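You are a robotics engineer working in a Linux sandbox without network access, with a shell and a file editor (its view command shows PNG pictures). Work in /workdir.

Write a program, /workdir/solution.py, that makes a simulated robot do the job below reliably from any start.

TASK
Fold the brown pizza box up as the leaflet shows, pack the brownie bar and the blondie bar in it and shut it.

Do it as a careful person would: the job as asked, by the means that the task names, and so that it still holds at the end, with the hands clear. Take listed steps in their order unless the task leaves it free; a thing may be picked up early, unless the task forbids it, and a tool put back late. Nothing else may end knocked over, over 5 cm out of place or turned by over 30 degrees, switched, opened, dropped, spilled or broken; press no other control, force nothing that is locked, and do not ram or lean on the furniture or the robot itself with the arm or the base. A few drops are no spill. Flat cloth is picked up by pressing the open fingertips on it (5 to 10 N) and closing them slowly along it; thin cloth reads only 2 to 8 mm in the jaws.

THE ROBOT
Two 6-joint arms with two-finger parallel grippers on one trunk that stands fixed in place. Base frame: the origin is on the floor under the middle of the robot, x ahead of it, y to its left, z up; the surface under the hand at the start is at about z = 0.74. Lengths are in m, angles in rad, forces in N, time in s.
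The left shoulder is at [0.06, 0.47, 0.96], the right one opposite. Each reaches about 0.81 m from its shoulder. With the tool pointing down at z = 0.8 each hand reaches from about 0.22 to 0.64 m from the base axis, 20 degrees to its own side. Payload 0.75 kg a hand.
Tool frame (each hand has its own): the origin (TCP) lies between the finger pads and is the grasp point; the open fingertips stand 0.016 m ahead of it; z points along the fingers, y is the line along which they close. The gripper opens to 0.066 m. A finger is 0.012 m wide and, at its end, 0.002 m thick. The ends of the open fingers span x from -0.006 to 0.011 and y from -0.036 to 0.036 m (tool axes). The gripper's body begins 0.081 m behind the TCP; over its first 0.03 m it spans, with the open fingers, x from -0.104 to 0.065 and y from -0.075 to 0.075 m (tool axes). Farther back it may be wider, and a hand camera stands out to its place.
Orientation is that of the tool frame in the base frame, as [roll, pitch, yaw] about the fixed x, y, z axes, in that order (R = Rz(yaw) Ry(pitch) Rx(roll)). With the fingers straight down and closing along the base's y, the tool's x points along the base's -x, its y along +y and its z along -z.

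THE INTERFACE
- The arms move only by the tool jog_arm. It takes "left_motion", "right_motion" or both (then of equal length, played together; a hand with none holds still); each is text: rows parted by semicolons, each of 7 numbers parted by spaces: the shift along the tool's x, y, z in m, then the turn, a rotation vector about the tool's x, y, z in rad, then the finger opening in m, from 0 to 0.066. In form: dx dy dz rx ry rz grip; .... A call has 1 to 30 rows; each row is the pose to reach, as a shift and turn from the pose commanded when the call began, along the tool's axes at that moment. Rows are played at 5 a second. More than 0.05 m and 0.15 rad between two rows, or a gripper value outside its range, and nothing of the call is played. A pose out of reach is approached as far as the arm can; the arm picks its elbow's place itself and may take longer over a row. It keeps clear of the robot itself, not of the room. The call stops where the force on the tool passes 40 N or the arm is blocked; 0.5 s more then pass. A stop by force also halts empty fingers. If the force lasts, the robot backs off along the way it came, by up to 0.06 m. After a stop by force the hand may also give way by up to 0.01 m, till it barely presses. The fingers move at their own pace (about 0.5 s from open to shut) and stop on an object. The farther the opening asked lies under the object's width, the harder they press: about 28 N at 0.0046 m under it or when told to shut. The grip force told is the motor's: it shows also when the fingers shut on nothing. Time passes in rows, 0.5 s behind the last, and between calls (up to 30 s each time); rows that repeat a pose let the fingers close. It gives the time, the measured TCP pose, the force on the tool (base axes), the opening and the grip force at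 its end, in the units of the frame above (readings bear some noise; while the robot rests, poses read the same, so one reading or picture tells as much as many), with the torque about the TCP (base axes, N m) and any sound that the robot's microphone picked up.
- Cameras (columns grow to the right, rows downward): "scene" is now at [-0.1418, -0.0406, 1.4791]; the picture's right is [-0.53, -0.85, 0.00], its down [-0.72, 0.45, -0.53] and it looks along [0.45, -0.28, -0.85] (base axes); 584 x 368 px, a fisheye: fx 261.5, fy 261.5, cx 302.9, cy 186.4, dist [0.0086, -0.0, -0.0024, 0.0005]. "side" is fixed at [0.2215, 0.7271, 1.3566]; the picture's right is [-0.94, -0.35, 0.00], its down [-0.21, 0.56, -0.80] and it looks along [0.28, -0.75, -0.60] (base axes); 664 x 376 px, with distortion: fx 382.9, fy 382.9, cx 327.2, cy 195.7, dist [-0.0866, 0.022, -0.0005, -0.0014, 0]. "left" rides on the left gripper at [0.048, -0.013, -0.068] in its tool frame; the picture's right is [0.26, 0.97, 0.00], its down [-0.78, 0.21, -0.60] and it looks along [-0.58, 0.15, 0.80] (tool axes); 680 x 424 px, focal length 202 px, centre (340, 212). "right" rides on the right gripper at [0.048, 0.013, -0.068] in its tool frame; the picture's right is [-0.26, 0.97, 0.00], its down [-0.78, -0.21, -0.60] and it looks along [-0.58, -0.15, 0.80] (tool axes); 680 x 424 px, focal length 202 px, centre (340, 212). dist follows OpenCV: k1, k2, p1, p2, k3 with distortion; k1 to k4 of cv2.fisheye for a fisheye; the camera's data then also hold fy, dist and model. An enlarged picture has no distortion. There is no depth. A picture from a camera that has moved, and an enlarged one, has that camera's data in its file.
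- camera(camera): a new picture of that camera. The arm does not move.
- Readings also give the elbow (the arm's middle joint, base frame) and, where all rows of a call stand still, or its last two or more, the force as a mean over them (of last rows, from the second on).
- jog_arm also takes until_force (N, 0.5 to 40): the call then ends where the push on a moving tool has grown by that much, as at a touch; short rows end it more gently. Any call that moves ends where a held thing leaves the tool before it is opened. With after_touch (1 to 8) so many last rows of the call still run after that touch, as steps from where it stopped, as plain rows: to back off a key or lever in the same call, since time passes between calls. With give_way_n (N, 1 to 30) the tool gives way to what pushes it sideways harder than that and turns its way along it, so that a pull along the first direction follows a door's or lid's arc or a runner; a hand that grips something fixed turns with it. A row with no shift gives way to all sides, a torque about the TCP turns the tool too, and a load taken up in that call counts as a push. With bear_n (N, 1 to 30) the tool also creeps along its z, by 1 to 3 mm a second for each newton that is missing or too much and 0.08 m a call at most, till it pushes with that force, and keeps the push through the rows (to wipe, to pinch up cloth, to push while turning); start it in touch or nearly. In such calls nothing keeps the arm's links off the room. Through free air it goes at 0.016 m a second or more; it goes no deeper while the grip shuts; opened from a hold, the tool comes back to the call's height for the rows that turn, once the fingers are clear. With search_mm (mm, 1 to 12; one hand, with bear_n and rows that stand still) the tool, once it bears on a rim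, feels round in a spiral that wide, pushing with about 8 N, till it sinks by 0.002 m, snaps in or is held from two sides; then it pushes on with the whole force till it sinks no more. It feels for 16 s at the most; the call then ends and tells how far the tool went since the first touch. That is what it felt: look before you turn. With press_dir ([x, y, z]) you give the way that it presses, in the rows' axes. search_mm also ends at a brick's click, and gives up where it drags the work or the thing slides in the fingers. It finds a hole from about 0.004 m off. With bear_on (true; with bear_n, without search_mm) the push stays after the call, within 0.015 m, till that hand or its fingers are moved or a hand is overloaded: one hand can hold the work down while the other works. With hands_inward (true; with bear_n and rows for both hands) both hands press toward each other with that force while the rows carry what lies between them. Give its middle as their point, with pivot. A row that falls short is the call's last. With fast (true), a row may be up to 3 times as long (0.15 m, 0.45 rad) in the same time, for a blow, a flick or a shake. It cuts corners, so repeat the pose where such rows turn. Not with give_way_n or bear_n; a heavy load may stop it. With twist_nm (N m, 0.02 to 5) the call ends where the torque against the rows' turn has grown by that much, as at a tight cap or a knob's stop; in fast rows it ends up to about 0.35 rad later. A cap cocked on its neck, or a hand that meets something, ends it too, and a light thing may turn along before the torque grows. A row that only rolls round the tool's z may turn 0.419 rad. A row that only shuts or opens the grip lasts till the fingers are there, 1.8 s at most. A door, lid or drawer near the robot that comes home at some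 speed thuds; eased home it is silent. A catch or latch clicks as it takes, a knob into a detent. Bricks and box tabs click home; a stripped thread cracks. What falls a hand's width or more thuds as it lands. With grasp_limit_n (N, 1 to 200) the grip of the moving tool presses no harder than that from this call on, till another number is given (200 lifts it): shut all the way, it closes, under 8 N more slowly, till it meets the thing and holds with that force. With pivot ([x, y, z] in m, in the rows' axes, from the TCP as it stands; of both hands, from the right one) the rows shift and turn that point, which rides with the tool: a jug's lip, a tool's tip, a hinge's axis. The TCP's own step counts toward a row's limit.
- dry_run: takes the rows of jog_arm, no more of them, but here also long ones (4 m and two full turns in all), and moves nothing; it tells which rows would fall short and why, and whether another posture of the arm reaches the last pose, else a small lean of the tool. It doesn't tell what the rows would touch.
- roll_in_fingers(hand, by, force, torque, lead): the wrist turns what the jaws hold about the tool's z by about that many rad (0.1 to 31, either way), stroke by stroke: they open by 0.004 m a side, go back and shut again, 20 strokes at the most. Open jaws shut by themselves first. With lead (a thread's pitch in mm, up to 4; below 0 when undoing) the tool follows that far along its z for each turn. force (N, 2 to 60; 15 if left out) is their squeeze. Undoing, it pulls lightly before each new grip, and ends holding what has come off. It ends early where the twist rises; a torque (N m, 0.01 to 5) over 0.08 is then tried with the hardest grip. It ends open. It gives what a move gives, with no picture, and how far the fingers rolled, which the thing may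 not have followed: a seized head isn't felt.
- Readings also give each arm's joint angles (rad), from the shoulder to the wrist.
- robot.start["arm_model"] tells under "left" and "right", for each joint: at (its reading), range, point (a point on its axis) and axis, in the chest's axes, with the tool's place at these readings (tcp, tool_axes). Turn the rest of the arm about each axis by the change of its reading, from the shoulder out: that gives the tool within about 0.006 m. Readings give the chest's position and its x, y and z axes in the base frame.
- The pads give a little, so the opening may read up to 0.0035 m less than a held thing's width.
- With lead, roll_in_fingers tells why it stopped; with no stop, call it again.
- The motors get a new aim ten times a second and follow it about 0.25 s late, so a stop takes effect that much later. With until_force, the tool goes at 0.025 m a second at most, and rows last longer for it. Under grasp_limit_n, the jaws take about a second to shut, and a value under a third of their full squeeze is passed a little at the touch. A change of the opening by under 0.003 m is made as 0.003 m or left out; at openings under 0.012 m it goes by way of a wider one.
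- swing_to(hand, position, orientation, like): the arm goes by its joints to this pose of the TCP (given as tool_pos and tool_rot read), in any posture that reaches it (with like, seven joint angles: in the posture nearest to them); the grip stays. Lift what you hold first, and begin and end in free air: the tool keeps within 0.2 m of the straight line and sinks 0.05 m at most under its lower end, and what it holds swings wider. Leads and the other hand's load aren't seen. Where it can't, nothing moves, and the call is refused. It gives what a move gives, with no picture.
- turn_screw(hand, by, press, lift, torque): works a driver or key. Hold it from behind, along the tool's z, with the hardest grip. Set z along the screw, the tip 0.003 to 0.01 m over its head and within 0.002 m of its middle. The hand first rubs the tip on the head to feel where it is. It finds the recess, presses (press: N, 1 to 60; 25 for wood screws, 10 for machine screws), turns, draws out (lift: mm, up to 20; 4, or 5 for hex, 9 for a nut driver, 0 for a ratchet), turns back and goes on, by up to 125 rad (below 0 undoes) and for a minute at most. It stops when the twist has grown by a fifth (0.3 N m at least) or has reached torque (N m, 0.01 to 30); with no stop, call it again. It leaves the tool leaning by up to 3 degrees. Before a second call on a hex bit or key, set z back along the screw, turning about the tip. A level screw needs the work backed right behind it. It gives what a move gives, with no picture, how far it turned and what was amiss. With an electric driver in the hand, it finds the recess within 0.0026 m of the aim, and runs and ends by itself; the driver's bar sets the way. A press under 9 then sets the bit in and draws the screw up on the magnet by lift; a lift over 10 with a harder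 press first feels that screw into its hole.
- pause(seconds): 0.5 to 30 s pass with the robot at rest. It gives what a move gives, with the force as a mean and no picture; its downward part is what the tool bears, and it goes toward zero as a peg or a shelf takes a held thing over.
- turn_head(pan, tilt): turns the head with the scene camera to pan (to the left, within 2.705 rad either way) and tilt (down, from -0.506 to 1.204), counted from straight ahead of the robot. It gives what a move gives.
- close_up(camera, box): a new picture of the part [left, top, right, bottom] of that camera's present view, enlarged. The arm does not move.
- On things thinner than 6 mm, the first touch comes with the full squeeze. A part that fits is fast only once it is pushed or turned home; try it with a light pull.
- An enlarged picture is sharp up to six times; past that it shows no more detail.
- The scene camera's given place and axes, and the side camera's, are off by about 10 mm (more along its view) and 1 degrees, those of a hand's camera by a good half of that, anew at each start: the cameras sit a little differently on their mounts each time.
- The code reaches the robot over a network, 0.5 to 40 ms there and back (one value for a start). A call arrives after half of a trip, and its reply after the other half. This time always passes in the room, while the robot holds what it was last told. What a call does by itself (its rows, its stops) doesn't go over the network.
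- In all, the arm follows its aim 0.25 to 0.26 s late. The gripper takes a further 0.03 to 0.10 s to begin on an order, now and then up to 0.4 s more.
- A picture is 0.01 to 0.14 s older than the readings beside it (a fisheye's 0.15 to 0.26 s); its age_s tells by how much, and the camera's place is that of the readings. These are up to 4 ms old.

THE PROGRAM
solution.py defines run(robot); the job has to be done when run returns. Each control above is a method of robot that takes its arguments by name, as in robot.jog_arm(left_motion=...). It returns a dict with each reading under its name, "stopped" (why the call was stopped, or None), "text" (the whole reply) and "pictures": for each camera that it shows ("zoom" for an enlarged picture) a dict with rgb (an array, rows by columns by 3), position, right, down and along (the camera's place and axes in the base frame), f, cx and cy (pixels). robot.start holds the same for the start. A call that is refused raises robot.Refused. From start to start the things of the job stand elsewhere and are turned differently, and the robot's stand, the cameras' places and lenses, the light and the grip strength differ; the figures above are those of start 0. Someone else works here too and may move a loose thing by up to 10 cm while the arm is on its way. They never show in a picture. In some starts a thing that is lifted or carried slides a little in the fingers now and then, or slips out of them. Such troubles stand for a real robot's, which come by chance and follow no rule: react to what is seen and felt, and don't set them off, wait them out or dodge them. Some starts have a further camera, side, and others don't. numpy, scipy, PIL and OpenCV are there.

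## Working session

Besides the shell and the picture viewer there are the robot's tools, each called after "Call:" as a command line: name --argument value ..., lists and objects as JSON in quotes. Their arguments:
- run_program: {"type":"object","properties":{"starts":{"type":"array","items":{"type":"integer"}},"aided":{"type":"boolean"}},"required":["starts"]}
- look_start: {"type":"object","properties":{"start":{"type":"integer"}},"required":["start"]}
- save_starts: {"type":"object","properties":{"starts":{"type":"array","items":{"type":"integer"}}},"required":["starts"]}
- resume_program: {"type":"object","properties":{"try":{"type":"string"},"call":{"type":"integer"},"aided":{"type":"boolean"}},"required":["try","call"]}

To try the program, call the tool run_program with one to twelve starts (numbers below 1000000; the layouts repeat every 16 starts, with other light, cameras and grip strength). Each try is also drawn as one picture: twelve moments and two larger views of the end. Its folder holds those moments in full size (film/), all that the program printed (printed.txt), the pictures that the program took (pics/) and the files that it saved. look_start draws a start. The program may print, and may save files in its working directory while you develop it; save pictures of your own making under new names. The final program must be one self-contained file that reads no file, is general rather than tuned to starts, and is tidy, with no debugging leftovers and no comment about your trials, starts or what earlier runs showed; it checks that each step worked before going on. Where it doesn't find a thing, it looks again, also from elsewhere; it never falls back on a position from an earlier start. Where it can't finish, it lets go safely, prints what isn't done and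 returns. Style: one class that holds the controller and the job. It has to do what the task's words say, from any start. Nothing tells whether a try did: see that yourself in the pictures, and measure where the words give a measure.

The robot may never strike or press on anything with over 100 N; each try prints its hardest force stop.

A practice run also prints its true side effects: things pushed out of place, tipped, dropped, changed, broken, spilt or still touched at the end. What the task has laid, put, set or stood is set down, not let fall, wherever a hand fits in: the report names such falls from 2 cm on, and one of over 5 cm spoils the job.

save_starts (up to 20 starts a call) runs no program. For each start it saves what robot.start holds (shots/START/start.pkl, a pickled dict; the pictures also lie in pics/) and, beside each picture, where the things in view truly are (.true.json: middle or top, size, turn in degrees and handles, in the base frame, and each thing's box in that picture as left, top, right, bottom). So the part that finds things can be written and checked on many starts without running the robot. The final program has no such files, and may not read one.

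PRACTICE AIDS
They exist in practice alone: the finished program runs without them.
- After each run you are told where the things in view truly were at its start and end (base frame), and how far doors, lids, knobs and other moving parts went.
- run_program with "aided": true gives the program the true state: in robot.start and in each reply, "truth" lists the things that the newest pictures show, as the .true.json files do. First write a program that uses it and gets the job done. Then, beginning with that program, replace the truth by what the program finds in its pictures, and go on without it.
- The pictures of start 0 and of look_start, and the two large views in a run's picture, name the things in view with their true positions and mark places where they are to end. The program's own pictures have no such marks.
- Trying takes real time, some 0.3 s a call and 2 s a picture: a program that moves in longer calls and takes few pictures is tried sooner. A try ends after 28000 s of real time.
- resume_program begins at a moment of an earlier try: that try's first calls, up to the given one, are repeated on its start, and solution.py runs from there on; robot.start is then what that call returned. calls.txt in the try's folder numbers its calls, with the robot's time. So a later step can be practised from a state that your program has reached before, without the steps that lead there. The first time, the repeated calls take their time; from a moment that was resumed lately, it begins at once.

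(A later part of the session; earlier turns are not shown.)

```bash
cd /workdir; sed -n 520,1010p job.py
```

```text
        offsets = np.arange(-reach - 4, reach + 4.1, 0.5)
        lines = (points + skin)[:, None] + (sideways * step)[:, None] * offsets[:, None]
        pixels = project(view, lines[:, :, None] + along[:, None, None] * np.linspace(-2, 2, 5)[:, None])
        red, blue = ((sample(view.rgb[..., k], pixels) + 4) / view.white[k] for k in (0, 2))
        hand = (red < 0.25) | (red < 0.55) & (red < 1.15 * blue)
        lit = gaussian_filter1d(1.0 * hand.any(2), 2, axis=1) < 0.02
        light, brown = np.log(red).mean(2), np.log(red / blue).mean(2)

        def slope(profile, width):
            return gaussian_filter1d(profile, width, axis=1, order=1, mode='nearest')

        scores = np.select([kind[:, None] for kind in (outer < 0, topmost, level)],
                           [-16 * slope(brown, 2), -50 * slope(slope(light, 1.5), 1.5), 250 * slope(slope(light, 3), 3)],
                           30 * abs(slope(light, 2))) * lit
        usable &= lit[:, len(offsets) // 2]
        found, clear = peaks(scores[:, 8:-8] * np.exp(-0.5 * (offsets[8:-8] / reach) ** 2), offsets[8:-8], 0.3)
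        clear &= usable
        return SimpleNamespace(
            panel=EDGES.panel[clear], along=EDGES.along[clear], scale=(pixel / step[:, 0])[clear],
            expected=np.bincount(EDGES.panel[usable], minlength=len(PANELS)),
            place=(EDGES.place + np.einsum('nji,nj->ni', own, skin))[clear],
            seen=project(view, points + skin + sideways * step * found[:, None])[clear])

    def fit(self, view, box, angles, spreads, reaches):
        """Fits the box to a view. Spreads tell how far the box, the camera and the named folds may be off."""
        folds = [name for name in spreads if name in PANELS]
        spread = np.array([*spreads['box'], *np.repeat(spreads['camera'], 3), *(spreads[name] for name in folds)])

        def state(change):
            change = change * spread
            moved = SimpleNamespace(**{**vars(view), 'place': view.place + change[3:6],
                                       'axes': spin(np.radians(change[6:9])) @ view.axes})
            return moved, box + change[:3], {**angles, **{
                name: angles[name] + more for name, more in zip(folds, change[9:])}}

        def misses(change):
            moved, *shape = state(change)
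            axes, shifts = (part[edges.panel] for part in panel_poses(*shape))
            pixels, ahead = (project(moved, np.einsum('nij,nj->ni', axes, places) + shifts)
                             for places in (edges.place, edges.place + edges.along))
            return across(pixels, ahead, edges.seen) * edges.scale

        change = np.zeros(len(spread))
        for reach in reaches:
            edges = self.match_edges(*state(change), reach)
            for scale in (reach / 2, reach / 4):
                miss = misses(change)
                weight = 0.5 / (scale * np.sqrt(1 + (miss / scale) ** 2))
                slopes = np.array([(misses(change + step) - miss) * 100 * weight for step in np.eye(len(spread)) / 100])
                doubt = np.linalg.inv(slopes @ slopes.T + np.eye(len(spread)))
                change = change - doubt @ (slopes @ (miss * weight) + change)
        moved, found_box, found_angles = state(change)
        good = np.bincount(edges.panel[abs(misses(change)) < 1.2], minlength=len(PANELS))
        return SimpleNamespace(view=moved, box=found_box, angles=found_angles, good=good, expected=edges.expected,
                               score=good.sum() - 0.25 * edges.expected.sum(),
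                               sure=good.sum() > max(50, 0.5 * edges.expected.sum()),
                               doubt=dict(zip(['x', 'y', 'yaw', *range(6), *folds], np.sqrt(np.diag(doubt)) * spread)))

    def from_above(self, view, height, centre, span, cell):
        """A level square of a view, rows along y and columns along x: its places, and how light, how
        yellow and how red they are against the bare table."""
        places = np.dstack(np.meshgrid(*[np.arange(-span, span + 0.1, cell)] * 2)) + centre[:2]
        pixels = project(view, np.dstack([places, np.full(places.shape[:2], TABLE + height)]))
        red, green, blue = ((sample(view.rgb[..., k], pixels) + 3) / view.white[k] for k in range(3))
        return SimpleNamespace(places=places, cell=cell, light=red, yellow=np.log(green / blue), red=np.log(red / green))

    def best_cover(self, top, evidence, shape, radius, yaws, allowed=None):
        """The score, and the place and turn, at which a shape covers the evidence best."""
        cells = int(radius / top.cell)
        grid = np.dstack(np.meshgrid(*[np.arange(-cells, cells + 1) * top.cell] * 2))
        padded = cv2.copyMakeBorder(np.float32(evidence), *[cells] * 4, cv2.BORDER_CONSTANT)
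        found = []
        for yaw in yaws:
            weights = np.float32(shape(grid @ turn(Z, yaw)[:2, :2]))
            _, score, _, (column, row) = cv2.minMaxLoc(cv2.matchTemplate(padded, weights, cv2.TM_CCORR), allowed)
            found.append((score / weights[weights > 0].sum(), *top.places[row, column], yaw))
        score, *place = max(found)
        return score, np.array(place)

    def find_box(self, view, turns, shift):
        """How well, and at what place and turn within those limits, the box as far as it is folded
        covers what is brown in a view."""
        top = self.from_above(view, 0, WALL_WORK, 600, 4)
        evidence = np.clip((top.yellow + top.red - 0.25) * 6, -1, 1) * (top.light > 0.38)
        origin, frame = self.box_frame()
        points = origin + (top.places - WALL_WORK[:2]).reshape(-1, 2) @ frame[:, :2].T
        shown = first_panel(panel_poses(self.box, self.angles), view.place, points)[0].reshape(evidence.shape) >= 0
        return self.best_cover(top, evidence, lambda places: sample(1.0 * shown, places / 4 + 150.5), 400,
                               self.box[2] + np.arange(-turns, turns + 1, 2),
                               np.uint8(np.linalg.norm(top.places - self.box[:2], axis=2) < shift))

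    def find_bar(self, view, name, centre, span, cell):
        """The place and turn of a bar near a centre in a view, or None."""
        def shape(places):
            beyond = (abs(places) - BAR[:2] / 2).max(-1)
            return np.clip(0.5 - beyond / cell, 0, 1) * 2 - (beyond < 14)

        top = self.from_above(view, BAR[2], centre, span, cell)
        if name == 'brownie':
            evidence = (top.light > 0.12) & (top.light < 0.55) & (top.red > 0.22) & (top.red > top.yellow)
        else:
            evidence = (top.light > 0.5) & (top.yellow > 0.42) & (top.yellow > 1.3 * top.red)
        score, place = self.best_cover(top, evidence, shape, 85, np.arange(-90, 90, cell))
        self.note(f'{name} {score:.2f} {place}')
        return place if score > 0.5 else None

    def finger_outline(self):
        """Points on the open fingertips' outline in the tool's frame, their directions and their side."""
        rows = []
        for side in (-1, 1):
            near, far = np.array([6.17, OPEN / 2, 16]), np.array([-3.26, OPEN / 2, 16])
            outer, back = np.array([0.206, 0.435, -1]), np.array([-0.377, 0.11, -1])
            for first, last, count in ((near + 2.9 * V + 28 * outer, near + 2.9 * V + 1.5 * outer, 14),
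                                       (near - 1.4 * U, far + 1.4 * U, 8), (far + 1.5 * back, far + 40 * back, 14)):
                rows += [(*place * (1, side, 1), *unit(last - first) * (1, side, 1), side)
                         for place in np.linspace(first, last, count)]
        rows = np.array(rows)
        return rows[:, :3], rows[:, 3:6], rows[:, 6:]

    def find_fingers(self, arm, views):
        """Finds the fingertips in a hand's pictures; returns their miss as a function of the camera's mount."""
        places, along, side = self.finger_outline()
        bright = np.minimum(np.max([view.rgb[..., 0] for view in views], 0), 160)

        def outline(mount, shifts=NONE):
            place, axes = self.camera_mount(arm, mount)
            view = SimpleNamespace(**{**vars(views[0]), 'place': place, 'axes': axes})
            pixels, ahead = project(view, places - shifts), project(view, places + along - shifts)
            return pixels, ahead, unit(ahead - pixels)[..., ::-1] * (-1, 1) * side

        shifts = np.stack(np.meshgrid(*[np.arange(-18, 19, 1.5)] * 3), -1).reshape(-1, 1, 3)
        pixels, _, normals = outline(np.zeros(6), shifts)
        contrast = sample(bright, pixels + 3 * normals) - sample(bright, pixels - 3 * normals)
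        mount = np.append(shifts[contrast.sum(1).argmax(), 0], NONE)
        for reach in (5, 3, 2):
            pixels, _, normals = outline(mount)
            offsets = np.arange(-reach - 3, reach + 3.1, 0.25)
            profile = sample(bright, pixels[:, None] + normals[:, None] * offsets[:, None])
            found, clear = peaks(gaussian_filter1d(profile, 3, axis=1, order=1)[:, 12:-12], offsets[12:-12], 3)
            seen = pixels + normals * found[:, None]

            def misses(mount):
                return across(*outline(mount)[:2], seen)[clear]

            mount = least_squares(lambda mount: np.append(misses(mount), mount[3:] * 50), mount, loss='soft_l1',
                                  f_scale=0.4, x_scale='jac').x
        if np.sum(abs(misses(mount)) < 1) < 40:
            raise Setback(f'the {arm.name} camera does not show its fingertips')
        arm.mount = mount
        return misses

    def adjust(self, sights, fingers):
        """Fits the joints' offsets, the cameras' mounts and the box's place to where the cameras saw themselves."""
        def misses(values):
            origin, frame = self.box_frame(values[24:])
            rows = []
            for arm, (offsets, mount) in zip(self.arms, values[:24].reshape(2, 2, 6)):
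                rows += [offsets / 0.035, mount / np.repeat((5, 0.01), 3), fingers[arm.name](mount)]
                for joints, seen_place, seen_axes in sights[arm.name].values():
                    place, axes = self.camera_pose(arm, joints, offsets, mount)
                    rows += [(place + 100 * axes[:, 2] - origin - frame @ (seen_place + 100 * seen_axes[:, 2])) / 0.7,
                             spin_of(axes.T @ frame @ seen_axes) / 0.003]
            return np.concatenate(rows)

        start = np.concatenate([part for arm in self.arms for part in (arm.offsets, arm.mount)] + [self.box])
        result = least_squares(misses, start, loss='soft_l1', f_scale=1.5, x_scale='jac', max_nfev=12)
        for arm, (offsets, mount) in zip(self.arms, result.x[:24].reshape(2, 2, 6)):
            arm.offsets, arm.mount = offsets, mount
        self.box = result.x[24:]
        return result.cost / sum(map(len, sights.values()))

    def scene_views(self):
        """Pictures of the table, with the head turned another way each time."""
        for pan, tilt in GAZES:
            self.call('turn_head', pan=pan, tilt=tilt)
            self.call('pause', seconds=0.6)
            yield self.view(self.call('camera', camera='scene')['pictures']['scene'])

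    def survey(self, turns):
        """Finds the box roughly, with the hands out of the way."""
        self.park(*self.arms)
        for view in self.scene_views():
            score, box = self.find_box(view, turns, 500)
            self.note(f'box {score:.2f} {box}')
            if score > 0.3:
                self.box = box
                return
        raise Setback('the box is nowhere to be seen')

    def tour(self, arm):
        """Pictures of the table from several postures of an arm."""
        origin, frame = self.box_frame()
        centre, home, views = (np.array([390, 20, TABLE]) - origin) @ frame, self.homeward(arm), []
        for back, aside, height, lean, roll in ((40, 0, 190, 0, 0), (90, 50, 130, 15, 40), (30, -60, 120, 15, -40),
                                                (120, -30, 110, 30, -20), (20, 40, 100, 25, 10), (130, 0, 120, -5, 0)):
            axes = self.facing(arm, -Z * cos(lean) - home * sin(lean), np.cross(Z, home)) @ turn(Z, roll)
            self.swing(arm, centre + back * home + aside * np.cross(Z, home) + height * Z, axes, grip=OPEN)
            self.settle(arm, tries=1)
            views.append(self.hand_view(arm))
        self.park(arm)
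        return views

    def sight(self, arm, view, tilts):
        """Where a hand's camera stood by its own view of the blank, in the box's frame; None if that is unclear."""
        view.place, axes = self.camera_pose(arm, view.joints, arm.offsets, arm.mount)
        for tilt in tilts:
            view.axes = spin(np.radians(tilt)) @ axes
            fit = self.fit(view, self.box, self.angles, {'box': (0, 0, 0), 'camera': (25, 4)}, (30, 20, 12, 6, 3, 2))
            if fit.good.sum() > max(50, 0.68 * fit.expected.sum()):
                self.note(f'{fit.good.sum()} of {fit.expected.sum()} {tilt}')
                origin, frame = self.box_frame()
                return view.joints, (fit.view.place - origin) @ frame, frame.T @ fit.view.axes
        return None

    def calibrate(self):
        """Looks at the flat blank from several postures to learn where the hands truly are."""
        views = {arm.name: self.tour(arm) for arm in self.arms}
        fingers = {arm.name: self.find_fingers(arm, views[arm.name]) for arm in self.arms}
        sights, misfit = {name: {} for name in views}, np.inf
        tilts = sorted(itertools.product((0, -6, 6), repeat=3), key=np.linalg.norm)
        for again, arm in itertools.product((False, True), self.arms):
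            seen = sights[arm.name]
            for number, view in enumerate(views[arm.name]):
                if number not in seen and (sight := self.sight(arm, view, tilts[:1 if again else 7 if seen else 27])):
                    seen[number] = sight
                    misfit = self.adjust(sights, fingers)
        self.note(f'adjusted {misfit:.1f} {[len(seen) for seen in sights.values()]}')
        if min(map(len, sights.values())) < 3 or misfit > 20:
            raise Setback('the views of the blank do not agree')

    def interpret(self, view, ranges, states, slack):
        """The best fit of the box to a view: in one of the states, and with the named folds anywhere in their ranges."""
        spreads = {'box': (slack, slack, slack / 3), 'camera': (2, 0.4),
                   **{name: 3 for name, angle in self.angles.items() if angle},
                   **{name: 10 for name in itertools.chain(ranges, *states)}}
        best = max((self.fit(view, self.box, {**self.angles, **state}, spreads, (3 * slack, 1.5 * slack, 4, 2))
                    for state in states or [{}]), key=lambda fit: fit.score)
        fits = [self.fit(view, best.box, {**best.angles, **state}, spreads, (8, 4, 2)) for state in states]
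        best = max([best, *fits], key=lambda fit: fit.score)
        for name, (low, high) in ranges.items():
            fits = [self.fit(view, best.box, {**best.angles, name: angle}, spreads, (8, 4, 2))
                    for angle in np.linspace(low, high, 2 + int(high - low) // 14)]
            best = max([best, *(fit for fit in fits if fit.doubt[name] < 4)], key=lambda fit: fit.score)
        return best

    def locate(self, arm, ranges=None, states=(), slack=5):
        """Finds the box and its folds with a hand's camera."""
        view = self.hand_view(arm)
        fit = self.interpret(view, ranges or {}, states, slack)
        if not fit.sure:
            self.box = self.find_box(view, 10, 50)[1]
            fit = self.interpret(view, ranges or {}, states, slack)
        self.note_fit(view, fit, ranges, states, slack)
        if not fit.sure:
            raise Setback('the box is not where it was')
        moved = fit.view.place - view.place + 100 * (fit.view.axes - view.axes)[:, 2]
        self.box, self.angles = fit.box - (*moved[:2], 0), fit.angles

    def look(self, arm, ranges=None, states=(), slack=8):
        """Finds the box from high above."""
        home = self.homeward(arm)
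        self.travel(arm, 70 * home + 175 * Z, self.facing(arm, 0.1 * home - Z, np.cross(Z, home)), grip=OPEN)
        self.settle(arm, tries=1)
        self.locate(arm, ranges, states, slack)

    def hover(self, arm, point, axes, tip=TIP, grip=None, ranges=None, states=()):
        """Goes to a place near the work and finds the box anew from there."""
        self.travel(arm, point, axes, tip, grip)
        self.settle(arm, tries=1)
        self.locate(arm, ranges, states)

    def find_anew(self, folds, states):
        """Finds the box again, in which of the states it is and how far the named folds stand."""
        self.survey(30)
        for arm in self.arms:
            self.look(arm, {name: (0, 95) for name in folds if self.angles[name] < 65}, states, slack=12)
            self.park(arm)

    def on_panel(self, name, spot, angles=None):
        """Where a spot of the flat blank now is in the box's frame, and how its panel is turned."""
        axes, shift = (part[list(PANELS).index(name)] for part in panel_poses(NONE, {**self.angles, **(angles or {})}))
        return axes @ (*spot, CARD / 2) + shift - TABLE * Z, axes

    # --------------------------------------------------------------- folding

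    def hold(self, arm, u, v, lean, force=25, closing=U):
        """Presses the floor of the box on the table with shut fingers."""
        if arm.force.any() and np.linalg.norm(self.pose(arm, TIP)[0] - (u, v, 0)) < 20:
            return
        axes = self.facing(arm, -np.array([*lean, 1]), closing)
        self.travel(arm, np.array([u, v, 15.0]), axes, grip=0, height=15 if arm.force.any() else 90)
        self.settle(arm, tries=1)
        self.line(arm, np.array([u, v, 4.0]), step=6)
        self.line(arm, force=-force * Z)
        self.play()

    def carry(self, arms, goal, pull):
        """Moves the hands that hold the box along with it to a goal, and makes up for what they lag behind."""
        start, holds = self.box, [(self.pose(arm, TIP)[0], *self.pose(arm, TIP, arm.aim), arm.force) for arm in arms]
        steps = int(max(np.linalg.norm(goal[:2] - start[:2]) / 6, abs(goal[2] - start[2]) / 1.5)) + 1
        for part in np.arange(1, steps + 1) / steps:
            self.box = start + (goal - start) * part
            for arm, (_, point, axes, press) in zip(arms, holds):
                way = unit(point - self.pose(arm, TIP, arm.aim)[0])
                self.queue(arm, self.solve(arm, point - axes @ TIP, axes), 0, press + pull * way)
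        for _ in range(2):
            self.play()
            for arm, (touch, *_) in zip(arms, holds):
                lag = np.clip(touch - self.pose(arm, TIP)[0], -15, 15) * (1, 1, 0)
                self.note(f'lag {lag}')
                self.line(arm, self.pose(arm, TIP, arm.aim)[0] + lag, force=arm.force, step=6)
        self.play()
        for arm in arms:
            arm.aim = self.joints(arm)

    def drag(self, goal, leeway=20):
        """Slides the box to a goal if it is far off: by its front wall once that is locked, else under two fingertips."""
        for attempt in range(3):
            if np.linalg.norm((goal - self.box) * (1, 1, 2.5)) < (14 if attempt else leeway):
                return
            if self.locked():
                self.clamp(0, 1)
                self.carry([self.right], goal, 0)
                self.unclamp()
            else:
                for arm, v in zip(self.arms, (85, -130) if max(self.angles.values()) < 12 else (200, -25)):
                    for u, lean in itertools.product((0, 25, 50, 75), np.outer((0.3, 0.45, 0.12), self.homeward(arm))):
                        if self.comfortable(arm, np.array([u, v, 0]), self.facing(arm, -Z - lean, U)):
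                            break
                    self.hold(arm, u, v, lean[:2], force=14)
                    arm.aim = self.joints(arm)
                    self.line(arm, force=-9 * Z)
                self.play()
                self.carry(self.arms, goal, 3.5)
                for arm in self.arms:
                    self.let_go(arm)
                self.play()
            self.stand_by(self.right)
            self.look(self.left, slack=12)
            self.stand_by(self.left)

    def let_go(self, arm, height=90):
        self.line(arm, rows=2)
        self.rise(arm, height)

    def hook(self, arm, inward, lean):
        """Tool axes and fingertip corner for catching an edge with the inside of the outer finger."""
        along = np.cross(Z, inward)
        along = along * np.sign(along @ self.homeward(arm))
        skew = unit(inward - 0.25 * along)
        fingers = unit(-Z * cos(lean) - np.cross(np.cross(skew, along), skew) * sin(lean) + 0.11 * skew)
        axes = self.facing(arm, fingers, unit(skew + 0.11 * Z))
        return axes, np.array([6.2 if axes[2, 0] < 0 else -3.3, -np.sign(axes[:, 1] @ inward) * OPEN / 2, 16])

    def catch(self, arm, edge, inward, corner, push):
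        """Slides a fingertip over the table against a flat panel's edge and presses on it, so that friction
        can lift the panel. Returns where the fingertip then is."""
        holder = self.other(arm)
        self.line(arm, edge - 8 * inward + 8 * Z, tip=corner, step=12)
        self.line(arm, edge - 8 * inward - 4 * Z, tip=corner, step=4)
        self.play()
        arm.aim = self.joints(arm)
        level = self.pose(arm, corner)[0][2] * Z
        self.note(f'level {level[2]:.1f}')
        self.line(arm, edge + 3 * inward + level, tip=corner, force=4 * inward - 2 * Z, step=2.5)
        self.play()
        self.note('caught', arm, corner, edge)
        arm.aim = self.joints(arm)
        self.line(arm, force=push * inward - 2 * Z, rows=4)
        self.line(holder, force=holder.force[2] * Z - 0.5 * push * inward, rows=4)
        return self.pose(arm, corner)[0]

    def pry(self, arm, ranges, edge, inward, radius, lean):
        """Gets a flat panel off the table. Friction carries it up and leaves it ajar; a second, lighter
        stroke then has its edge on the face of the finger."""
        axes, corner = self.hook(arm, inward, lean)
        holder, pressing = self.other(arm), self.other(arm).force
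        for attempt in range(7):
            spot, push = edge + np.cross(Z, inward) * 5 * (attempt % 3), 14.0 + min(attempt, 3)
            outside = spot - 8 * inward
            self.travel(arm, outside + 55 * Z, axes, corner, OPEN, height=55 if attempt else 90)
            self.settle(arm, tries=1)
            self.locate(arm, ranges)
            if sum(self.angles[name] for name in ranges) > 15:
                return
            start = self.catch(arm, spot, inward, corner, push)
            for rise in (1, 2, 3.5, 5.5, 8, 11, 14, 17, 20, 23):
                angle = np.degrees(np.arcsin(rise / radius))
                goal = start + radius * (1 - cos(angle)) * inward + rise * Z
                self.line(arm, goal, tip=corner, force=push * (cos(angle) * inward - sin(angle) * Z) + min(3, rise / 8) * Z)
            self.play()
            self.note('lift', arm, corner, goal)
            self.line(holder, force=pressing - 2 * inward, rows=3)
            self.line(arm, goal + 2 * Z, tip=corner, rows=3)
            self.line(arm, outside + goal[2] * Z, tip=corner)
            self.line(arm, outside, tip=corner, step=8)
            self.line(arm, edge + 2 * inward, tip=corner, step=5)
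            for angle in np.arange(8, 69, 6):
                goal = edge + (radius * (1 - cos(angle)) + 2) * inward + max(0, radius * sin(angle) - 9) * Z
                self.line(arm, goal, tip=corner, force=np.interp(angle, (25, 70), (7, 2)) * inward, step=6)
            self.play()
            self.note('scoop', arm, corner, goal)
            self.line(holder, force=pressing)
            self.line(arm, outside + goal[2] * Z, tip=corner)
        raise Setback('a panel would not come off the table')

    def bend(self, name, goal, peak, stroke):
        """Bends a crease to a peak, farther if need be, until it springs back to about its goal."""
        for attempt in itertools.count():
            if self.angles[name] > goal - 5:
                return
            if attempt == 3:
                raise Setback(f'the {name} does not stay up')
            stroke(name, peak)
            if self.angles[name] > 0.75 * goal:
                peak += min(goal - self.angles[name], 8)

    def pry_side(self, name):
        sign = SIDES[name.split()[0]]
        arm, v = self.left if sign > 0 else self.right, 57 - 7 * sign
        self.stand_by(arm)
        self.hold(self.other(arm), -70 * sign, v, (-0.05 - 0.27 * sign, 0.08 - 0.55 * sign), force=30)
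        self.pry(arm, {name: (0, 45)}, np.array([143.0 * sign, v, 0]), -sign * U, 52, 23 + 9 * sign)

    def crease_side(self, name, peak):
        """Bends a side wall far over and holds it there, so that it springs back to about upright."""
        sign = SIDES[name.split()[0]]
        arm = self.left if sign > 0 else self.right
        if arm.force.any():
            self.stand_by(arm)
        self.hold(self.other(arm), *((-20, -70, (-0.12, -0.4)) if sign > 0 else (40, 84, (-0.1, 0.55))))
        inward, hinge = -sign * U, np.array([91.0 * sign, 62 * arm.sign, CARD / 2])
        axes, corner = self.hook(arm, inward, 23 + 9 * sign)

        def wall(angle, radius=38):
            return hinge + radius * (sin(angle) * Z - cos(angle) * inward) - sin(angle) * inward - cos(angle) * Z

        self.hover(arm, wall(15, 62) + 50 * Z, axes, corner, OPEN)
        self.line(arm, wall(15, 60), axes, corner)
        for angle in np.linspace(30, 125, 12):
            self.line(arm, wall(angle), tip=corner)
        self.settle(arm, tries=1)
        self.note('125', arm, corner, wall(125))
        self.line(arm, wall(peak), tip=corner, rows=3)
        self.settle(arm, tries=3)
        self.call('pause', seconds=4)
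        self.note('peak', arm, corner, wall(peak))
        self.line(arm, wall(105), tip=corner)
        self.line(arm, wall(60, 42), tip=corner)
        self.rise(arm, 90)
        self.settle(arm, tries=1)
        self.locate(arm, {name: (65, 100)})

    def raise_sides(self):
        self.drag(WALL_WORK)
        for name in ('near side', 'far side'):
            if self.angles[name] < 15:
                self.pry_side(name)
        for name in ('far side', 'near side'):
            self.bend(name, 85, 141, self.crease_side)

    def pinch_fold(self, arm, name, spot, fingers, camera, peak, seconds=4):
        """Pinches a panel at a spot and bends it over its hinge, so that it springs back to 0.6 of that."""
        def grasp(angle, back=0):
            sides = {side: np.interp(angle, (60, 120), (self.angles[side], 89)) for side in ('near side', 'far side')}
            point, axes = self.on_panel(name, spot, {**sides, name: angle})
            return point - back * (axes @ jaws)[:, 2], axes @ jaws

        jaws = tool_axes(fingers, np.cross(fingers, camera))
        self.hover(arm, *grasp(self.angles[name], 55), grip=36)
        start = self.angles[name]
        self.line(arm, *grasp(start), step=12)
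        self.line(arm, grip=0)
        self.line(arm, rows=3)
        for angle in np.linspace(start, peak, int(peak - start) // 6 + 1):
            self.line(arm, *grasp(angle))
        self.play()
        self.call('pause', seconds=seconds)
        self.note('peak', arm, TIP, grasp(peak)[0])
        for angle in np.linspace(peak, 0.6 * peak, 10):
            self.line(arm, *grasp(angle))
        self.line(arm, grip=OPEN / 2)
        self.line(arm, rows=2)
        self.line(arm, *grasp(0.6 * peak, 60), grip=OPEN)
        self.settle(arm, tries=1)
        self.locate(arm, {name: (0.4 * peak, 0.7 * peak)})

    def fold_ear(self, name, peak):
        which, end, _ = name.split()
        arm, sign = self.right if end == 'front' else self.left, SIDES[which]
        if end == 'front':
```

```bash
cd /workdir && sed -n 1010,1600p job.py
```

```text
        if end == 'front':
            self.hold(self.left, 40, 84, (-0.1, 0.55))
        else:
            self.stand_by(arm)
            self.clamp(6 - 62 * sign, 15)
        fingers = -sign * U - 0.12 * (1 + sign) * arm.sign * V
        self.pinch_fold(arm, name, (119 * sign, 127 * arm.sign), fingers, sign * arm.sign * V, peak)
        if end == 'back':
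            self.stand_by(arm)
            self.unclamp()

    def fold_front_ears(self):
        self.drag(WALL_WORK)
        for which in SIDES:
            self.bend(which + ' front ear', 75, 135, self.fold_ear)

    def raise_front(self):
        arm = self.right
        self.hold(self.left, 40, 84, (-0.1, 0.55))
        if self.angles['front'] > 30:
            return
        self.pry(arm, {'inner': (0, 40), 'front': (0, 25), 'top': (0, 20)}, np.array([76, -202.3, 0]), V, 54, 8)
        axes = self.facing(arm, -Z + 0.55 * V, V)
        corner = TIP - V * np.sign(axes[1, 1]) * OPEN / 2
        self.line(arm, np.array([0, -215.0, 55]), axes, corner)
        self.line(arm, np.array([0, -212.0, 5]), tip=corner, step=10)
        self.line(arm, np.array([0, -178.0, 7]), tip=corner, step=8)
        for angle in range(12, 91, 6):
            self.line(arm, np.array([0, -95.5 - 72 * cos(angle), 72 * sin(angle)]), tip=corner, force=V * angle / 70)
        self.settle(arm, tries=1)
        self.call('pause', seconds=3)
        self.note('front up', arm, corner)
        self.line(arm, np.array([0, -135.0, 65]), tip=corner)
        self.line(arm, np.array([0, -185.0, 65]), tip=corner)
        self.rise(arm, 125)
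        self.settle(arm, tries=1)
        self.locate(arm, {'front': (0, 65), 'inner': (0, 40), 'top': (0, 20)})
        if self.angles['front'] < 30:
            raise Setback('the front wall did not come up')

    def astride(self, upper, lower):
        """The right hand's pose that has its fingertips at two points, one either side of a crease along u."""
        return dict(point=(upper + lower) / 2, grip=np.linalg.norm(upper - lower),
                    axes=self.facing(self.right, np.cross(upper - lower, U), upper - lower))

    def roll_inner_wall(self):
        """One finger pushes the inner wall over and, when that is level, draws the front wall back against
        the other finger, so that the ears slip under. The jaws end shut on the double wall."""
        arm = self.right
        poses = [self.astride(np.array([55.0, *step[:2]]), np.array([55.0, *step[2:]])) for step in ROLL]
        self.travel(arm, **poses[0])
        self.settle(arm, tries=1)
        for number, pose in enumerate(poses[1:], 1):
            self.line(arm, **pose, step=8, rows=3)
            if number > 4:  # dev
                self.play()  # dev
                self.note(f'roll {self.opening(arm):.0f}', arm, TIP, pose['point'])
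            if number == 10:
                self.play()
                if self.pose(arm, TIP)[0][2] > 54:
                    raise Setback('the inner wall caught on the ears')
        self.line(arm, grip=0, rows=3)
        self.line(arm, rows=4)
        self.play()
        self.note(f'pinch {self.opening(arm):.1f}', arm)
        if self.pose(arm, TIP)[0][2] > 40 or not 3 < self.opening(arm) < 9:
            raise Setback('the inner wall did not come down')

    def press_tabs(self):
        """Presses on top of the lightly pinched double wall until its tabs sit in their slots."""
        arm, spot, aside = self.left, np.array([-55, -88, 57.0]), np.array([-70, 30, 110.0])
        self.let_go(arm)
        self.limit_grip(self.right, 3)
        self.travel(arm, aside, self.facing(arm, np.array([0.36, -0.4, -1]), U), grip=0)
        self.line(arm, spot + 18 * Z)
        self.settle(arm)
        self.line(arm, spot, step=5)
        self.line(arm, force=-8 * Z)  # dev
        self.play()  # dev
        self.note(f'touched {self.opening(self.right):.1f}', arm)
        self.line(arm, force=-30 * Z)
        self.line(arm, rows=3)
        self.play()
        self.note(f'pressed {self.opening(self.right):.1f}', arm)
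        self.line(self.right, grip=OPEN, rows=3)
        self.play(grasp_limit_n=200)
        self.let_go(arm, 75)
        self.line(arm, aside)
        self.stand_by(arm)
        self.rise(self.right, 90)

    def locked(self):
        return self.angles['front'] > 80 and self.angles['top'] + self.angles['inner'] > 163

    def lock_front(self):
        self.drag(WALL_WORK)
        if not self.locked():
            self.raise_front()
            self.roll_inner_wall()
            self.press_tabs()
            self.angles.update({name: 88.0 for name in PANELS if re.search('front ear|side', name)})
            self.look(self.right, states=FRONT_STATES)
        if not self.locked():
            raise Setback('the tabs did not catch')
        self.angles.update(FRONT_STATES[0])

    def fold_back_ears(self):
        self.drag(WALL_WORK)
        for which in SIDES:
            self.bend(which + ' back ear', 85, 150, self.fold_ear)

    def clamp(self, u, force):
        """Holds the box down by its front wall with the right hand."""
        arm = self.right
        self.travel(arm, np.array([u, -92.3, 33]), self.facing(arm, -Z, V), grip=40)
        self.settle(arm)
        self.line(arm, grip=0, rows=4)
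        self.line(arm, force=-force * Z)
        self.play()

    def unclamp(self):
        self.line(self.right, rows=2)
        self.line(self.right, grip=40, rows=4)
        self.rise(self.right, 90)

    def pry_lid(self):
        """Lifts the flat lid by friction on the flap's edge, so far that it stays ajar."""
        arm, edge = self.left, np.array([0, 374.3, 0])
        axes, corner = self.hook(arm, -V, 8)
        for attempt in range(7):
            self.hover(arm, edge + 40 * V + 130 * Z, axes, corner, OPEN, {'lid': (0, 35), 'back': (0, 20), 'flap': (0, 45)})
            if self.on_panel('flap', edge[:2])[0][2] > 15:
                return
            self.hover(arm, edge + 8 * V + 45 * Z, axes, corner)
            start = self.catch(arm, edge + 5 * (attempt % 3) * U, -V, corner, 13)
            for angle in (0.3, 0.6, 1, 1.5, 2.2, 3, 4, 5, *range(7, 30, 2), *range(30, 52, 3)):
                along = cos(angle) * V + sin(angle) * Z
                self.line(arm, start + 227.6 * (along - V), tip=corner, force=-np.interp(angle, (30, 50), (13, 6)) * along)
            self.play()
            self.note('up', arm, corner, start + 227.6 * (along - V))
            self.line(self.right, force=self.right.force[2] * Z)
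            self.line(arm, rows=10)
            for angle, radius in ((42, 235), (33, 255), (28, 285)):
                self.line(arm, (0, 146.7, 0) + radius * (cos(angle) * V + sin(angle) * Z), tip=corner)
        raise Setback('the lid would not come off the table')

    def raise_back(self):
        """Takes the lid by its flap and pulls the back wall upright with it."""
        arm, ajar = self.left, self.angles['back'] + self.angles['lid']

        def grasp(back, away=0):
            lid, flap = (np.interp(back, (0, 40, 90), angles) for angles in ((ajar, 8, 10), (50 - ajar, 15, -20)))
            point, axes = self.on_panel('flap', (0, 350), {'back': back, 'lid': lid, 'flap': flap})
            return point + away * axes[:, 1], self.facing(arm, -axes[:, 1], axes[:, 2])

        axes = grasp(0)[1]
        lower = TIP - V * np.sign(axes[2, 1]) * 20
        outside, under = (np.maximum(self.on_panel('flap', (0, v))[0] + shift, (-np.inf, 0, 2))
                          for v, shift in ((374, 14 * (V - Z)), (355, -9 * Z)))
        self.travel(arm, outside + 6 * Z, axes, lower, grip=40, height=outside[2] + 60)
        self.settle(arm, tries=1)
        self.line(arm, outside, tip=lower, step=4)
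        self.line(arm, under, tip=lower, step=6)
        self.line(arm, *grasp(0), grip=0, rows=6)
        self.line(arm, rows=3)
        self.play()
        self.note('pinched', arm)
        for back in range(0, 91, 5):
            self.line(arm, *grasp(back), force=np.interp(back, (20, 70), (0, 6)) * (cos(back) * V + sin(back) * Z))
        self.play()
        self.call('pause', seconds=4)
        self.note('held', arm)
        for back in range(85, 49, -5):
            self.line(arm, *grasp(back))
        self.line(arm, grip=40, rows=3)
        self.line(arm, *grasp(50, 70), grip=OPEN)
        self.settle(arm, tries=1)
        self.angles.update(back=50, lid=0, flap=0)
        self.locate(arm, {'back': (0, 65), 'lid': (-10, 15), 'flap': (-10, 30)})

    def raise_lid(self):
        if self.angles['back'] < 15:
            self.drag(LID_WORK)
            self.hold_floor()
            self.pry_lid()
            self.raise_back()
        if self.angles['back'] < 15:
            raise Setback('the back wall did not come up')

    def hold_floor(self):
        """Holds the box down while its lid is worked on, unless the bars weigh it down."""
        if not self.packed:
            self.hold(self.right, 0, -20, (-0.1, -0.35), closing=V)

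    def fold_lid_part(self, name, peak):
        self.hold_floor()
        if name == 'flap':
            self.pinch_fold(self.left, name, (0, 355), -V, -U, peak)
        else:
            sign = SIDES[name.split()[0]]
            if self.angles[name] < 35:
                self.pinch_fold(self.left, name, (122 * sign, 297), -V + 0.12 * sign * U, sign * U, 100, 0.5)
            if self.angles[name] > 35:
                self.pinch_fold(self.left, name, (125 * sign, 299), -V - (0.3 * sign + 0.04) * U, sign * U, peak, 12)

    def fold_lid(self):
        self.drag(LID_WORK, 30)
        for which in SIDES:
            self.bend(which + ' wing', 91, 154, self.fold_lid_part)
        self.bend('flap', 60, 115, self.fold_lid_part)
        self.park(*self.arms)

    # --------------------------------------------------------------- packing

    def in_box(self, place):
        """A place and turn on the table as a point and axes in the box's frame."""
        origin, frame = self.box_frame()
        return (np.array([*place[:2], TABLE]) - origin) @ frame, turn(Z, place[2] - self.box[2])

    def spot_bar(self, name):
        """Finds a bar with the scene camera, whose own place is trued up by the box."""
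        self.park(*self.arms)
        for view in self.scene_views():
            fit = self.fit(view, self.box, self.angles, {'box': (0, 0, 0), 'camera': (12, 1)}, (10, 6, 3, 2))
            self.overview = fit.view if fit.sure else view
            if (place := self.find_bar(self.overview, name, WALL_WORK, 600, 4)) is not None:
                return place
        raise Setback(f'the {name} bar is nowhere to be seen')

    def blank_distance(self, places, boxes):
        """How far places on the table are from the blank as it slides through those poses."""
        edges = np.vstack([EDGES.place[:, :2] @ turn(Z, box[2])[:2, :2].T + box[:2] for box in boxes])
        covered = [blank_panel((places - box[:2]) @ turn(Z, box[2])[:2, :2]) > 0 for box in boxes]
        return cKDTree(edges).query(places)[0] * ~np.any(covered, 0)

    def free_places(self, place, boxes):
        """The roomiest places for a bar on the bare table, clear of the blank and easily reached by the nearer arm."""
        top = self.from_above(self.overview, 0, WALL_WORK, 400, 4)
        own = (abs((top.places - place[:2]) @ turn(Z, place[2])[:2, :2]) < BAR[:2] / 2 + 20).all(2)
        free = (own | (top.light > 0.5) & (top.yellow + top.red < 0.25)) & (self.blank_distance(top.places, boxes) > 20)
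        room = cv2.distanceTransform(np.uint8(np.pad(free, 1)), cv2.DIST_L2, 5)[1:-1, 1:-1] * top.cell
        reach = top.places - (60, 470 * np.sign(place[1]))
        room = np.min([sample(room, (top.places + step * unit(reach) - top.places[0, 0]) / top.cell + 0.5)
                       for step in (-42, 0, 42)], 0)
        worth = np.minimum(room, 60) - 0.15 * np.maximum(np.linalg.norm(reach, axis=2) - 530, 0)
        worth = worth - 0.02 * np.linalg.norm(top.places - place[:2], axis=2)
        goals = np.dstack([top.places, np.degrees(np.arctan2(reach[..., 1], reach[..., 0]))])[room > 36]
        return goals[np.argsort(-worth[room > 36])[:40:8]]

    def comfortable(self, arm, point, axes):
        """Whether a hand can come down to a pose with a bent arm and wrist, clear of the robot's plate."""
        origin, frame = self.box_frame()
        point, axes = origin + frame @ (point - axes @ TIP), frame @ axes
        corners = point + HAND @ axes.T
        postures = np.array([inverse(point + up * Z, axes, arm.sign, UPRIGHT) for up in (0, 75)])
        return ((postures > JOINT_LOW + (0.1, 0.1, 0.24, 0.1, 2.2, 0.15)).all() and (postures < JOINT_HIGH - 0.12).all()
                and ((corners[:, 0] > PLATE[0] + 15) | (corners[:, 2] > PLATE[1] + 8)).all())

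    def plan_move(self, place, goals, steepest):
        """The most upright way to take a bar to one of the goals: the arm, its tool's axes in the bar's
        frame at either end, and the goal. None if there is no way."""
        leans = itertools.product((9, 0, 18, -9, -18, *range(22, steepest + 1, 4)), (0, 6, -6, 12, -12),
                                  (0, 4, -4, 8, -8, 12, -12))
        leans = sorted(leans, key=lambda lean: abs(lean[0] - 5) + 4 * abs(lean[1]) + 1.5 * abs(lean[2]))
        point, axes = self.in_box(place)
        for goal, (along, *asides), arm in itertools.product(goals, leans, (self.right, self.left)):
            first, last = (tool_axes((sin(along), sin(aside), -cos(along)), V) for aside in asides)
            end, end_axes = self.in_box(goal)
            for take in (first, turn(Z, 180) @ first):
                if self.comfortable(arm, point + 8 * Z, axes @ take) and self.comfortable(arm, end + 8 * Z, end_axes @ last):
                    return SimpleNamespace(arm=arm, take=take, put=last, goal=goal)
        return None

    def holds_bar(self, arm):
        return 41 < self.opening(arm) < 57 and self.reading[arm.name + '_grip_force'] > 1.5

    def pick_bar(self, name, place, planner):
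        """Grips a bar gently across its middle and lifts it; returns the planner's way of moving it."""
        height, arm = 80, None
        for _ in range(12):
            if height > 40:
                plan = planner(place)
                if not plan:
                    raise Setback(f'the {name} bar is out of reach')
                if arm and arm is not plan.arm:
                    self.park(arm)
            point, axes = self.in_box(place)
            self.travel(plan.arm, point + height * Z, axes @ plan.take, grip=OPEN, height=height if arm is plan.arm else 90)
            arm = plan.arm
            self.settle(arm)
            seen = self.find_bar(self.hand_view(arm), name, place, 180, 1.5)
            if seen is None:
                place, height, arm = self.spot_bar(name), 80, None
                continue
            change = seen - place
            change[2] = (change[2] + 90) % 180 - 90
            place = place + change
            if np.linalg.norm(change) > (40 if height > 40 else 10):
                height = 80
            elif height > 40:
                height = 36
            elif self.grip_bar(arm, place, plan.take):
                return plan
            else:
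                height = 80
        raise Setback(f'the {name} bar could not be picked up')

    def grip_bar(self, arm, place, grasp):
        point, axes = self.in_box(place)
        self.line(arm, point + 30 * Z, axes @ grasp)
        self.line(arm, point + 8 * Z, step=8)
        self.settle(arm)
        self.limit_grip(arm, 4)
        self.line(arm, grip=0)
        self.line(arm, rows=6)
        self.play()
        self.note(f"gripped {self.reading[arm.name + '_grip_width']} {self.reading[arm.name + '_grip_force']}", arm, TIP, point)
        if self.holds_bar(arm):
            self.line(arm, point + 30 * Z, step=6)
            self.play()
        if not self.holds_bar(arm):
            self.line(arm, grip=OPEN, rows=3)
        return self.holds_bar(arm)

    def move_bar(self, name, place, planner):
        """Takes a bar to where the planner says; returns where it is then seen."""
        plan = self.pick_bar(name, place, planner)
        arm, (point, axes) = plan.arm, self.in_box(plan.goal)
        self.travel(arm, point + 70 * Z, axes @ plan.put, height=75)
        self.settle(arm, tries=1)
        if self.holds_bar(arm):
            self.line(arm, point + 24 * Z, step=12)
            self.settle(arm, tries=1)
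            self.line(arm, point + (8 + 15 * abs(plan.put[1, 2])) * Z, step=4)
            self.line(arm, rows=2)
            self.play()
            self.note('down', arm, TIP, point)
        self.line(arm, grip=61, rows=4)
        self.line(arm, rows=2)
        self.rise(arm, 80)
        self.limit_grip(arm, 200)
        self.line(arm, grip=OPEN)
        self.settle(arm, tries=1)
        if self.lies_inside(plan.goal):
            self.locate(arm)
        seen = self.find_bar(self.hand_view(arm), name, plan.goal, 150, 1.5)
        self.park(arm)
        return self.spot_bar(name) if seen is None else seen

    def clear_table(self):
        """Moves a bar aside if it lies where the blank is to be folded."""
        boxes = np.linspace(self.box, WALL_WORK, 6)
        outline = np.array(list(itertools.product(np.linspace(-0.5, 0.5, 5), repeat=2))) * BAR[:2]
        for name in BARS:
            place = self.spot_bar(name)
            for attempt in itertools.count():
                gap = self.blank_distance(place[:2] + outline @ turn(Z, place[2])[:2, :2].T, boxes).min()
                self.note(f'gap {gap:.0f}')
                if gap > 5:
                    break
                if attempt == 3:
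                    raise Setback(f'the {name} bar is in the way')
                place = self.move_bar(name, place, lambda start: self.plan_move(start, self.free_places(start, boxes), 34))

    def lies_inside(self, place):
        point, axes = self.in_box(place)
        return (abs(point[:2]) + abs(axes[:2, :2]) @ BAR[:2] / 2 < 80).all()

    def plan_packing(self, place):
        """A way for a bar into the box or, if it lies too far off for that, to a nearer place."""
        slots = [v for v in (42, -30) if all(abs(v - taken) > 55 for taken in self.packed.values())]
        return (self.plan_move(place, [self.box + turn(Z, self.box[2]) @ (0, v, 0) for v in slots], 26)
                or self.plan_move(place, self.free_places(place, [self.box]), 34))

    def pack(self):
        for name in BARS:
            if name not in self.packed:
                place = self.spot_bar(name)
                for attempt in itertools.count():
                    if self.lies_inside(place):
                        break
                    if attempt == 4:
                        raise Setback(f'the {name} bar is not in the box')
                    place = self.move_bar(name, place, self.plan_packing)
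                self.note(f'packed {self.in_box(place)[0]} {place[2] - self.box[2]:.0f}')
                self.packed[name] = self.in_box(place)[0][1]

    # -------------------------------------------------------------- shutting

    def behind_lid(self, along, back, lid):
        point, axes = self.on_panel('lid', (0, 146.7 + along), {'back': back, 'lid': lid})
        return point - 3 * axes[:, 2]

    def swing_lid(self):
        """Pushes the lid over from behind until its wings are in, while the right hand stops the box."""
        arm, stop = self.left, self.right
        back, lid = self.angles['back'], self.angles['lid']
        states = [state for state in LID_SWING if sum(state[1:]) > back + lid] or LID_SWING[-1:]
        if back + lid < 45:
            approach = self.behind_lid(182, back, lid) + np.array([(0, 40, 30), (0, 14, -30), (0, -12, -24)])
        else:
            outward = sin(back + lid) * V - cos(back + lid) * Z
            approach = self.behind_lid(states[0][0], back, lid) + np.outer((45, 25, 8), outward)
        self.travel(arm, approach[0], self.facing(arm, -V * sin(55) - Z * cos(55), U), grip=0)
        self.line(arm, approach[1])
        self.travel(stop, np.array([0, -125.0, 60]), self.facing(stop, V * sin(52) - Z * cos(52), U), grip=OPEN)
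        self.settle(arm, stop, tries=1)
        self.line(stop, np.array([0, -110.0, 26]))
        self.line(stop, np.array([0, -98.0, 26]), step=4)
        self.line(arm, approach[2])
        for state in states:
            self.line(arm, self.behind_lid(*state), step=10 if state[2] < 50 else 6)
            if state[2] == 45:
                self.line(arm, rows=2)
                self.play()
                self.note('wings', arm, TIP, self.behind_lid(*state))
                if (self.pose(arm, TIP)[0] - self.behind_lid(*state)) @ unit(V + Z) > 8:
                    raise Setback('the wings did not go in')
        self.play()
        self.angles.update(back=90.0, lid=64.0)

    def straddle(self, lid, flap, above=0):
        """The right hand's pose with one fingertip on the lid and the other on its flap."""
        spots = (self.on_panel(name, (0, v), {'lid': lid, 'flap': flap}) for name, v in (('lid', 294), ('flap', 357)))
        return self.astride(*(point - axes[:, 2] + above * Z for point, axes in spots))

    def tuck_flap(self):
        """The right jaws take the lid over, squeeze its flap in and bring both down, while the left hand
        backs the box."""
        stop, arm, flap = self.left, self.right, self.angles['flap']
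        self.line(arm, np.array([0, -135.0, 45]))
        self.line(arm, np.array([0, -135.0, 130]))
        self.line(arm, **self.straddle(64, flap, 35))
        self.settle(arm, tries=1)
        self.line(arm, **self.straddle(64, flap, 8), step=10)
        self.line(arm, **self.straddle(68, flap + 4), step=5)
        self.play()
        self.note('landed', arm, TIP, self.straddle(68, flap + 4)['point'])
        for point in ((0, 50, 105), (0, 125, 70), (0, 115, 38)):
            self.line(stop, np.array(point), step=14)
        self.settle(stop, tries=1)
        self.line(stop, np.array([0, 96.5, 38]), force=-1.5 * V, step=4)
        self.play()
        self.note('backed', stop)
        for state in ((68, 85), (69, 100), (71, 111), (75, 113), (81, 110)):
            self.line(arm, **self.straddle(*state), force=1.5 * V, rows=3)
        self.play()
        self.note('tucked', arm, TIP, self.straddle(*state)['point'])
        for lid, tilt, grip in ((82, 20, 42), (82, 8, OPEN), (86, 8, OPEN), (90, 8, OPEN)):
            way = cos(tilt) * V + sin(tilt) * Z
            point = self.behind_lid(148, 90, lid) - 2 * Z - way * grip / 2
            self.line(arm, point, self.facing(arm, np.cross(way, U), way), grip=grip, rows=3)
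        self.settle(arm, tries=3)
        self.call('pause', seconds=4)
        self.note('pressed', arm, TIP, point)
        self.line(stop, rows=4)
        self.line(stop, np.array([0, 130.0, 50]), step=6)
        self.line(stop, np.array([0, 200.0, 100]))
        self.play()
        self.line(arm, point + 25 * Z, step=6)
        self.line(arm, np.array([0, -170.0, 170]))
        self.park(stop)
        self.angles.update(back=88.0, lid=92.0, flap=88.0)

    def shut(self):
        if self.angles['back'] + self.angles['lid'] < 120:
            self.fold_lid()
        self.swing_lid()
        self.tuck_flap()
        arm = self.right
        self.hover(arm, np.array([-40, -190.0, 90]), self.facing(arm, 0.3 * V - Z, U), states=LID_STATES)
        self.look(arm, states=LID_STATES)  # dev
        self.park(arm)  # dev
        self.look(self.left, states=LID_STATES)  # dev

    # --------------------------------------------------------------- the job

    def prepare(self):
        """Finds the blank, makes room for it and brings it within easy reach of both arms."""
        self.survey(90)
        self.calibrate()
        self.clear_table()
        start = self.box
        self.drag(WALL_WORK, 14)
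        if np.linalg.norm(self.box[:2] - start[:2]) > 100:
            self.park(*self.arms)
            self.calibrate()

    def stages(self):
        """The job in the leaflet's order: what is done, by which method, and which folds and states that involves."""
        return [('finding the box', self.prepare, None),
                ('raising the side walls', self.raise_sides, (('near side', 'far side'), ())),
                ('folding the front ears in', self.fold_front_ears, (('near front ear', 'far front ear'), ())),
                ('locking the front wall', self.lock_front, ((), FRONT_STATES)),
                ('folding the back ears in', self.fold_back_ears, (('near back ear', 'far back ear'), ())),
                ('raising the back wall', self.raise_lid, (('flap',), LID_STATES)),
                ('folding the wings and the flap in', self.fold_lid, (('near wing', 'far wing', 'flap'), LID_STATES)),
                ('packing the bars', self.pack, ((), ())),
                ('shutting the lid', self.shut, (('flap',), LID_STATES))]

    def persist(self, step, unknowns):
        """Does a stage. After a setback the hands draw back, the box is found anew and the stage goes on."""
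        for attempt in range(5):
            try:
                if attempt:
                    self.withdraw()
                if attempt and unknowns:
                    self.find_anew(*unknowns)
                return step()
            except (Setback, self.robot.Refused) as trouble:
                self.note(f'SETBACK {trouble}')
                last = trouble
        raise Setback(last)

    def run(self, first=0):
        stages = self.stages()
        for number, (_, step, unknowns) in enumerate(stages):
            if number < first:  # dev
                continue  # dev
            try:
                self.persist(step, unknowns)
                self.save(f'stage{number}')
            except Setback as trouble:
                print(f'Not done ({trouble}):', ', '.join(what for what, _, _ in stages[number:]))
                break
        try:
            self.withdraw()
        except (Setback, self.robot.Refused) as trouble:
            print(f'The hands could not be parked ({trouble}).')
```

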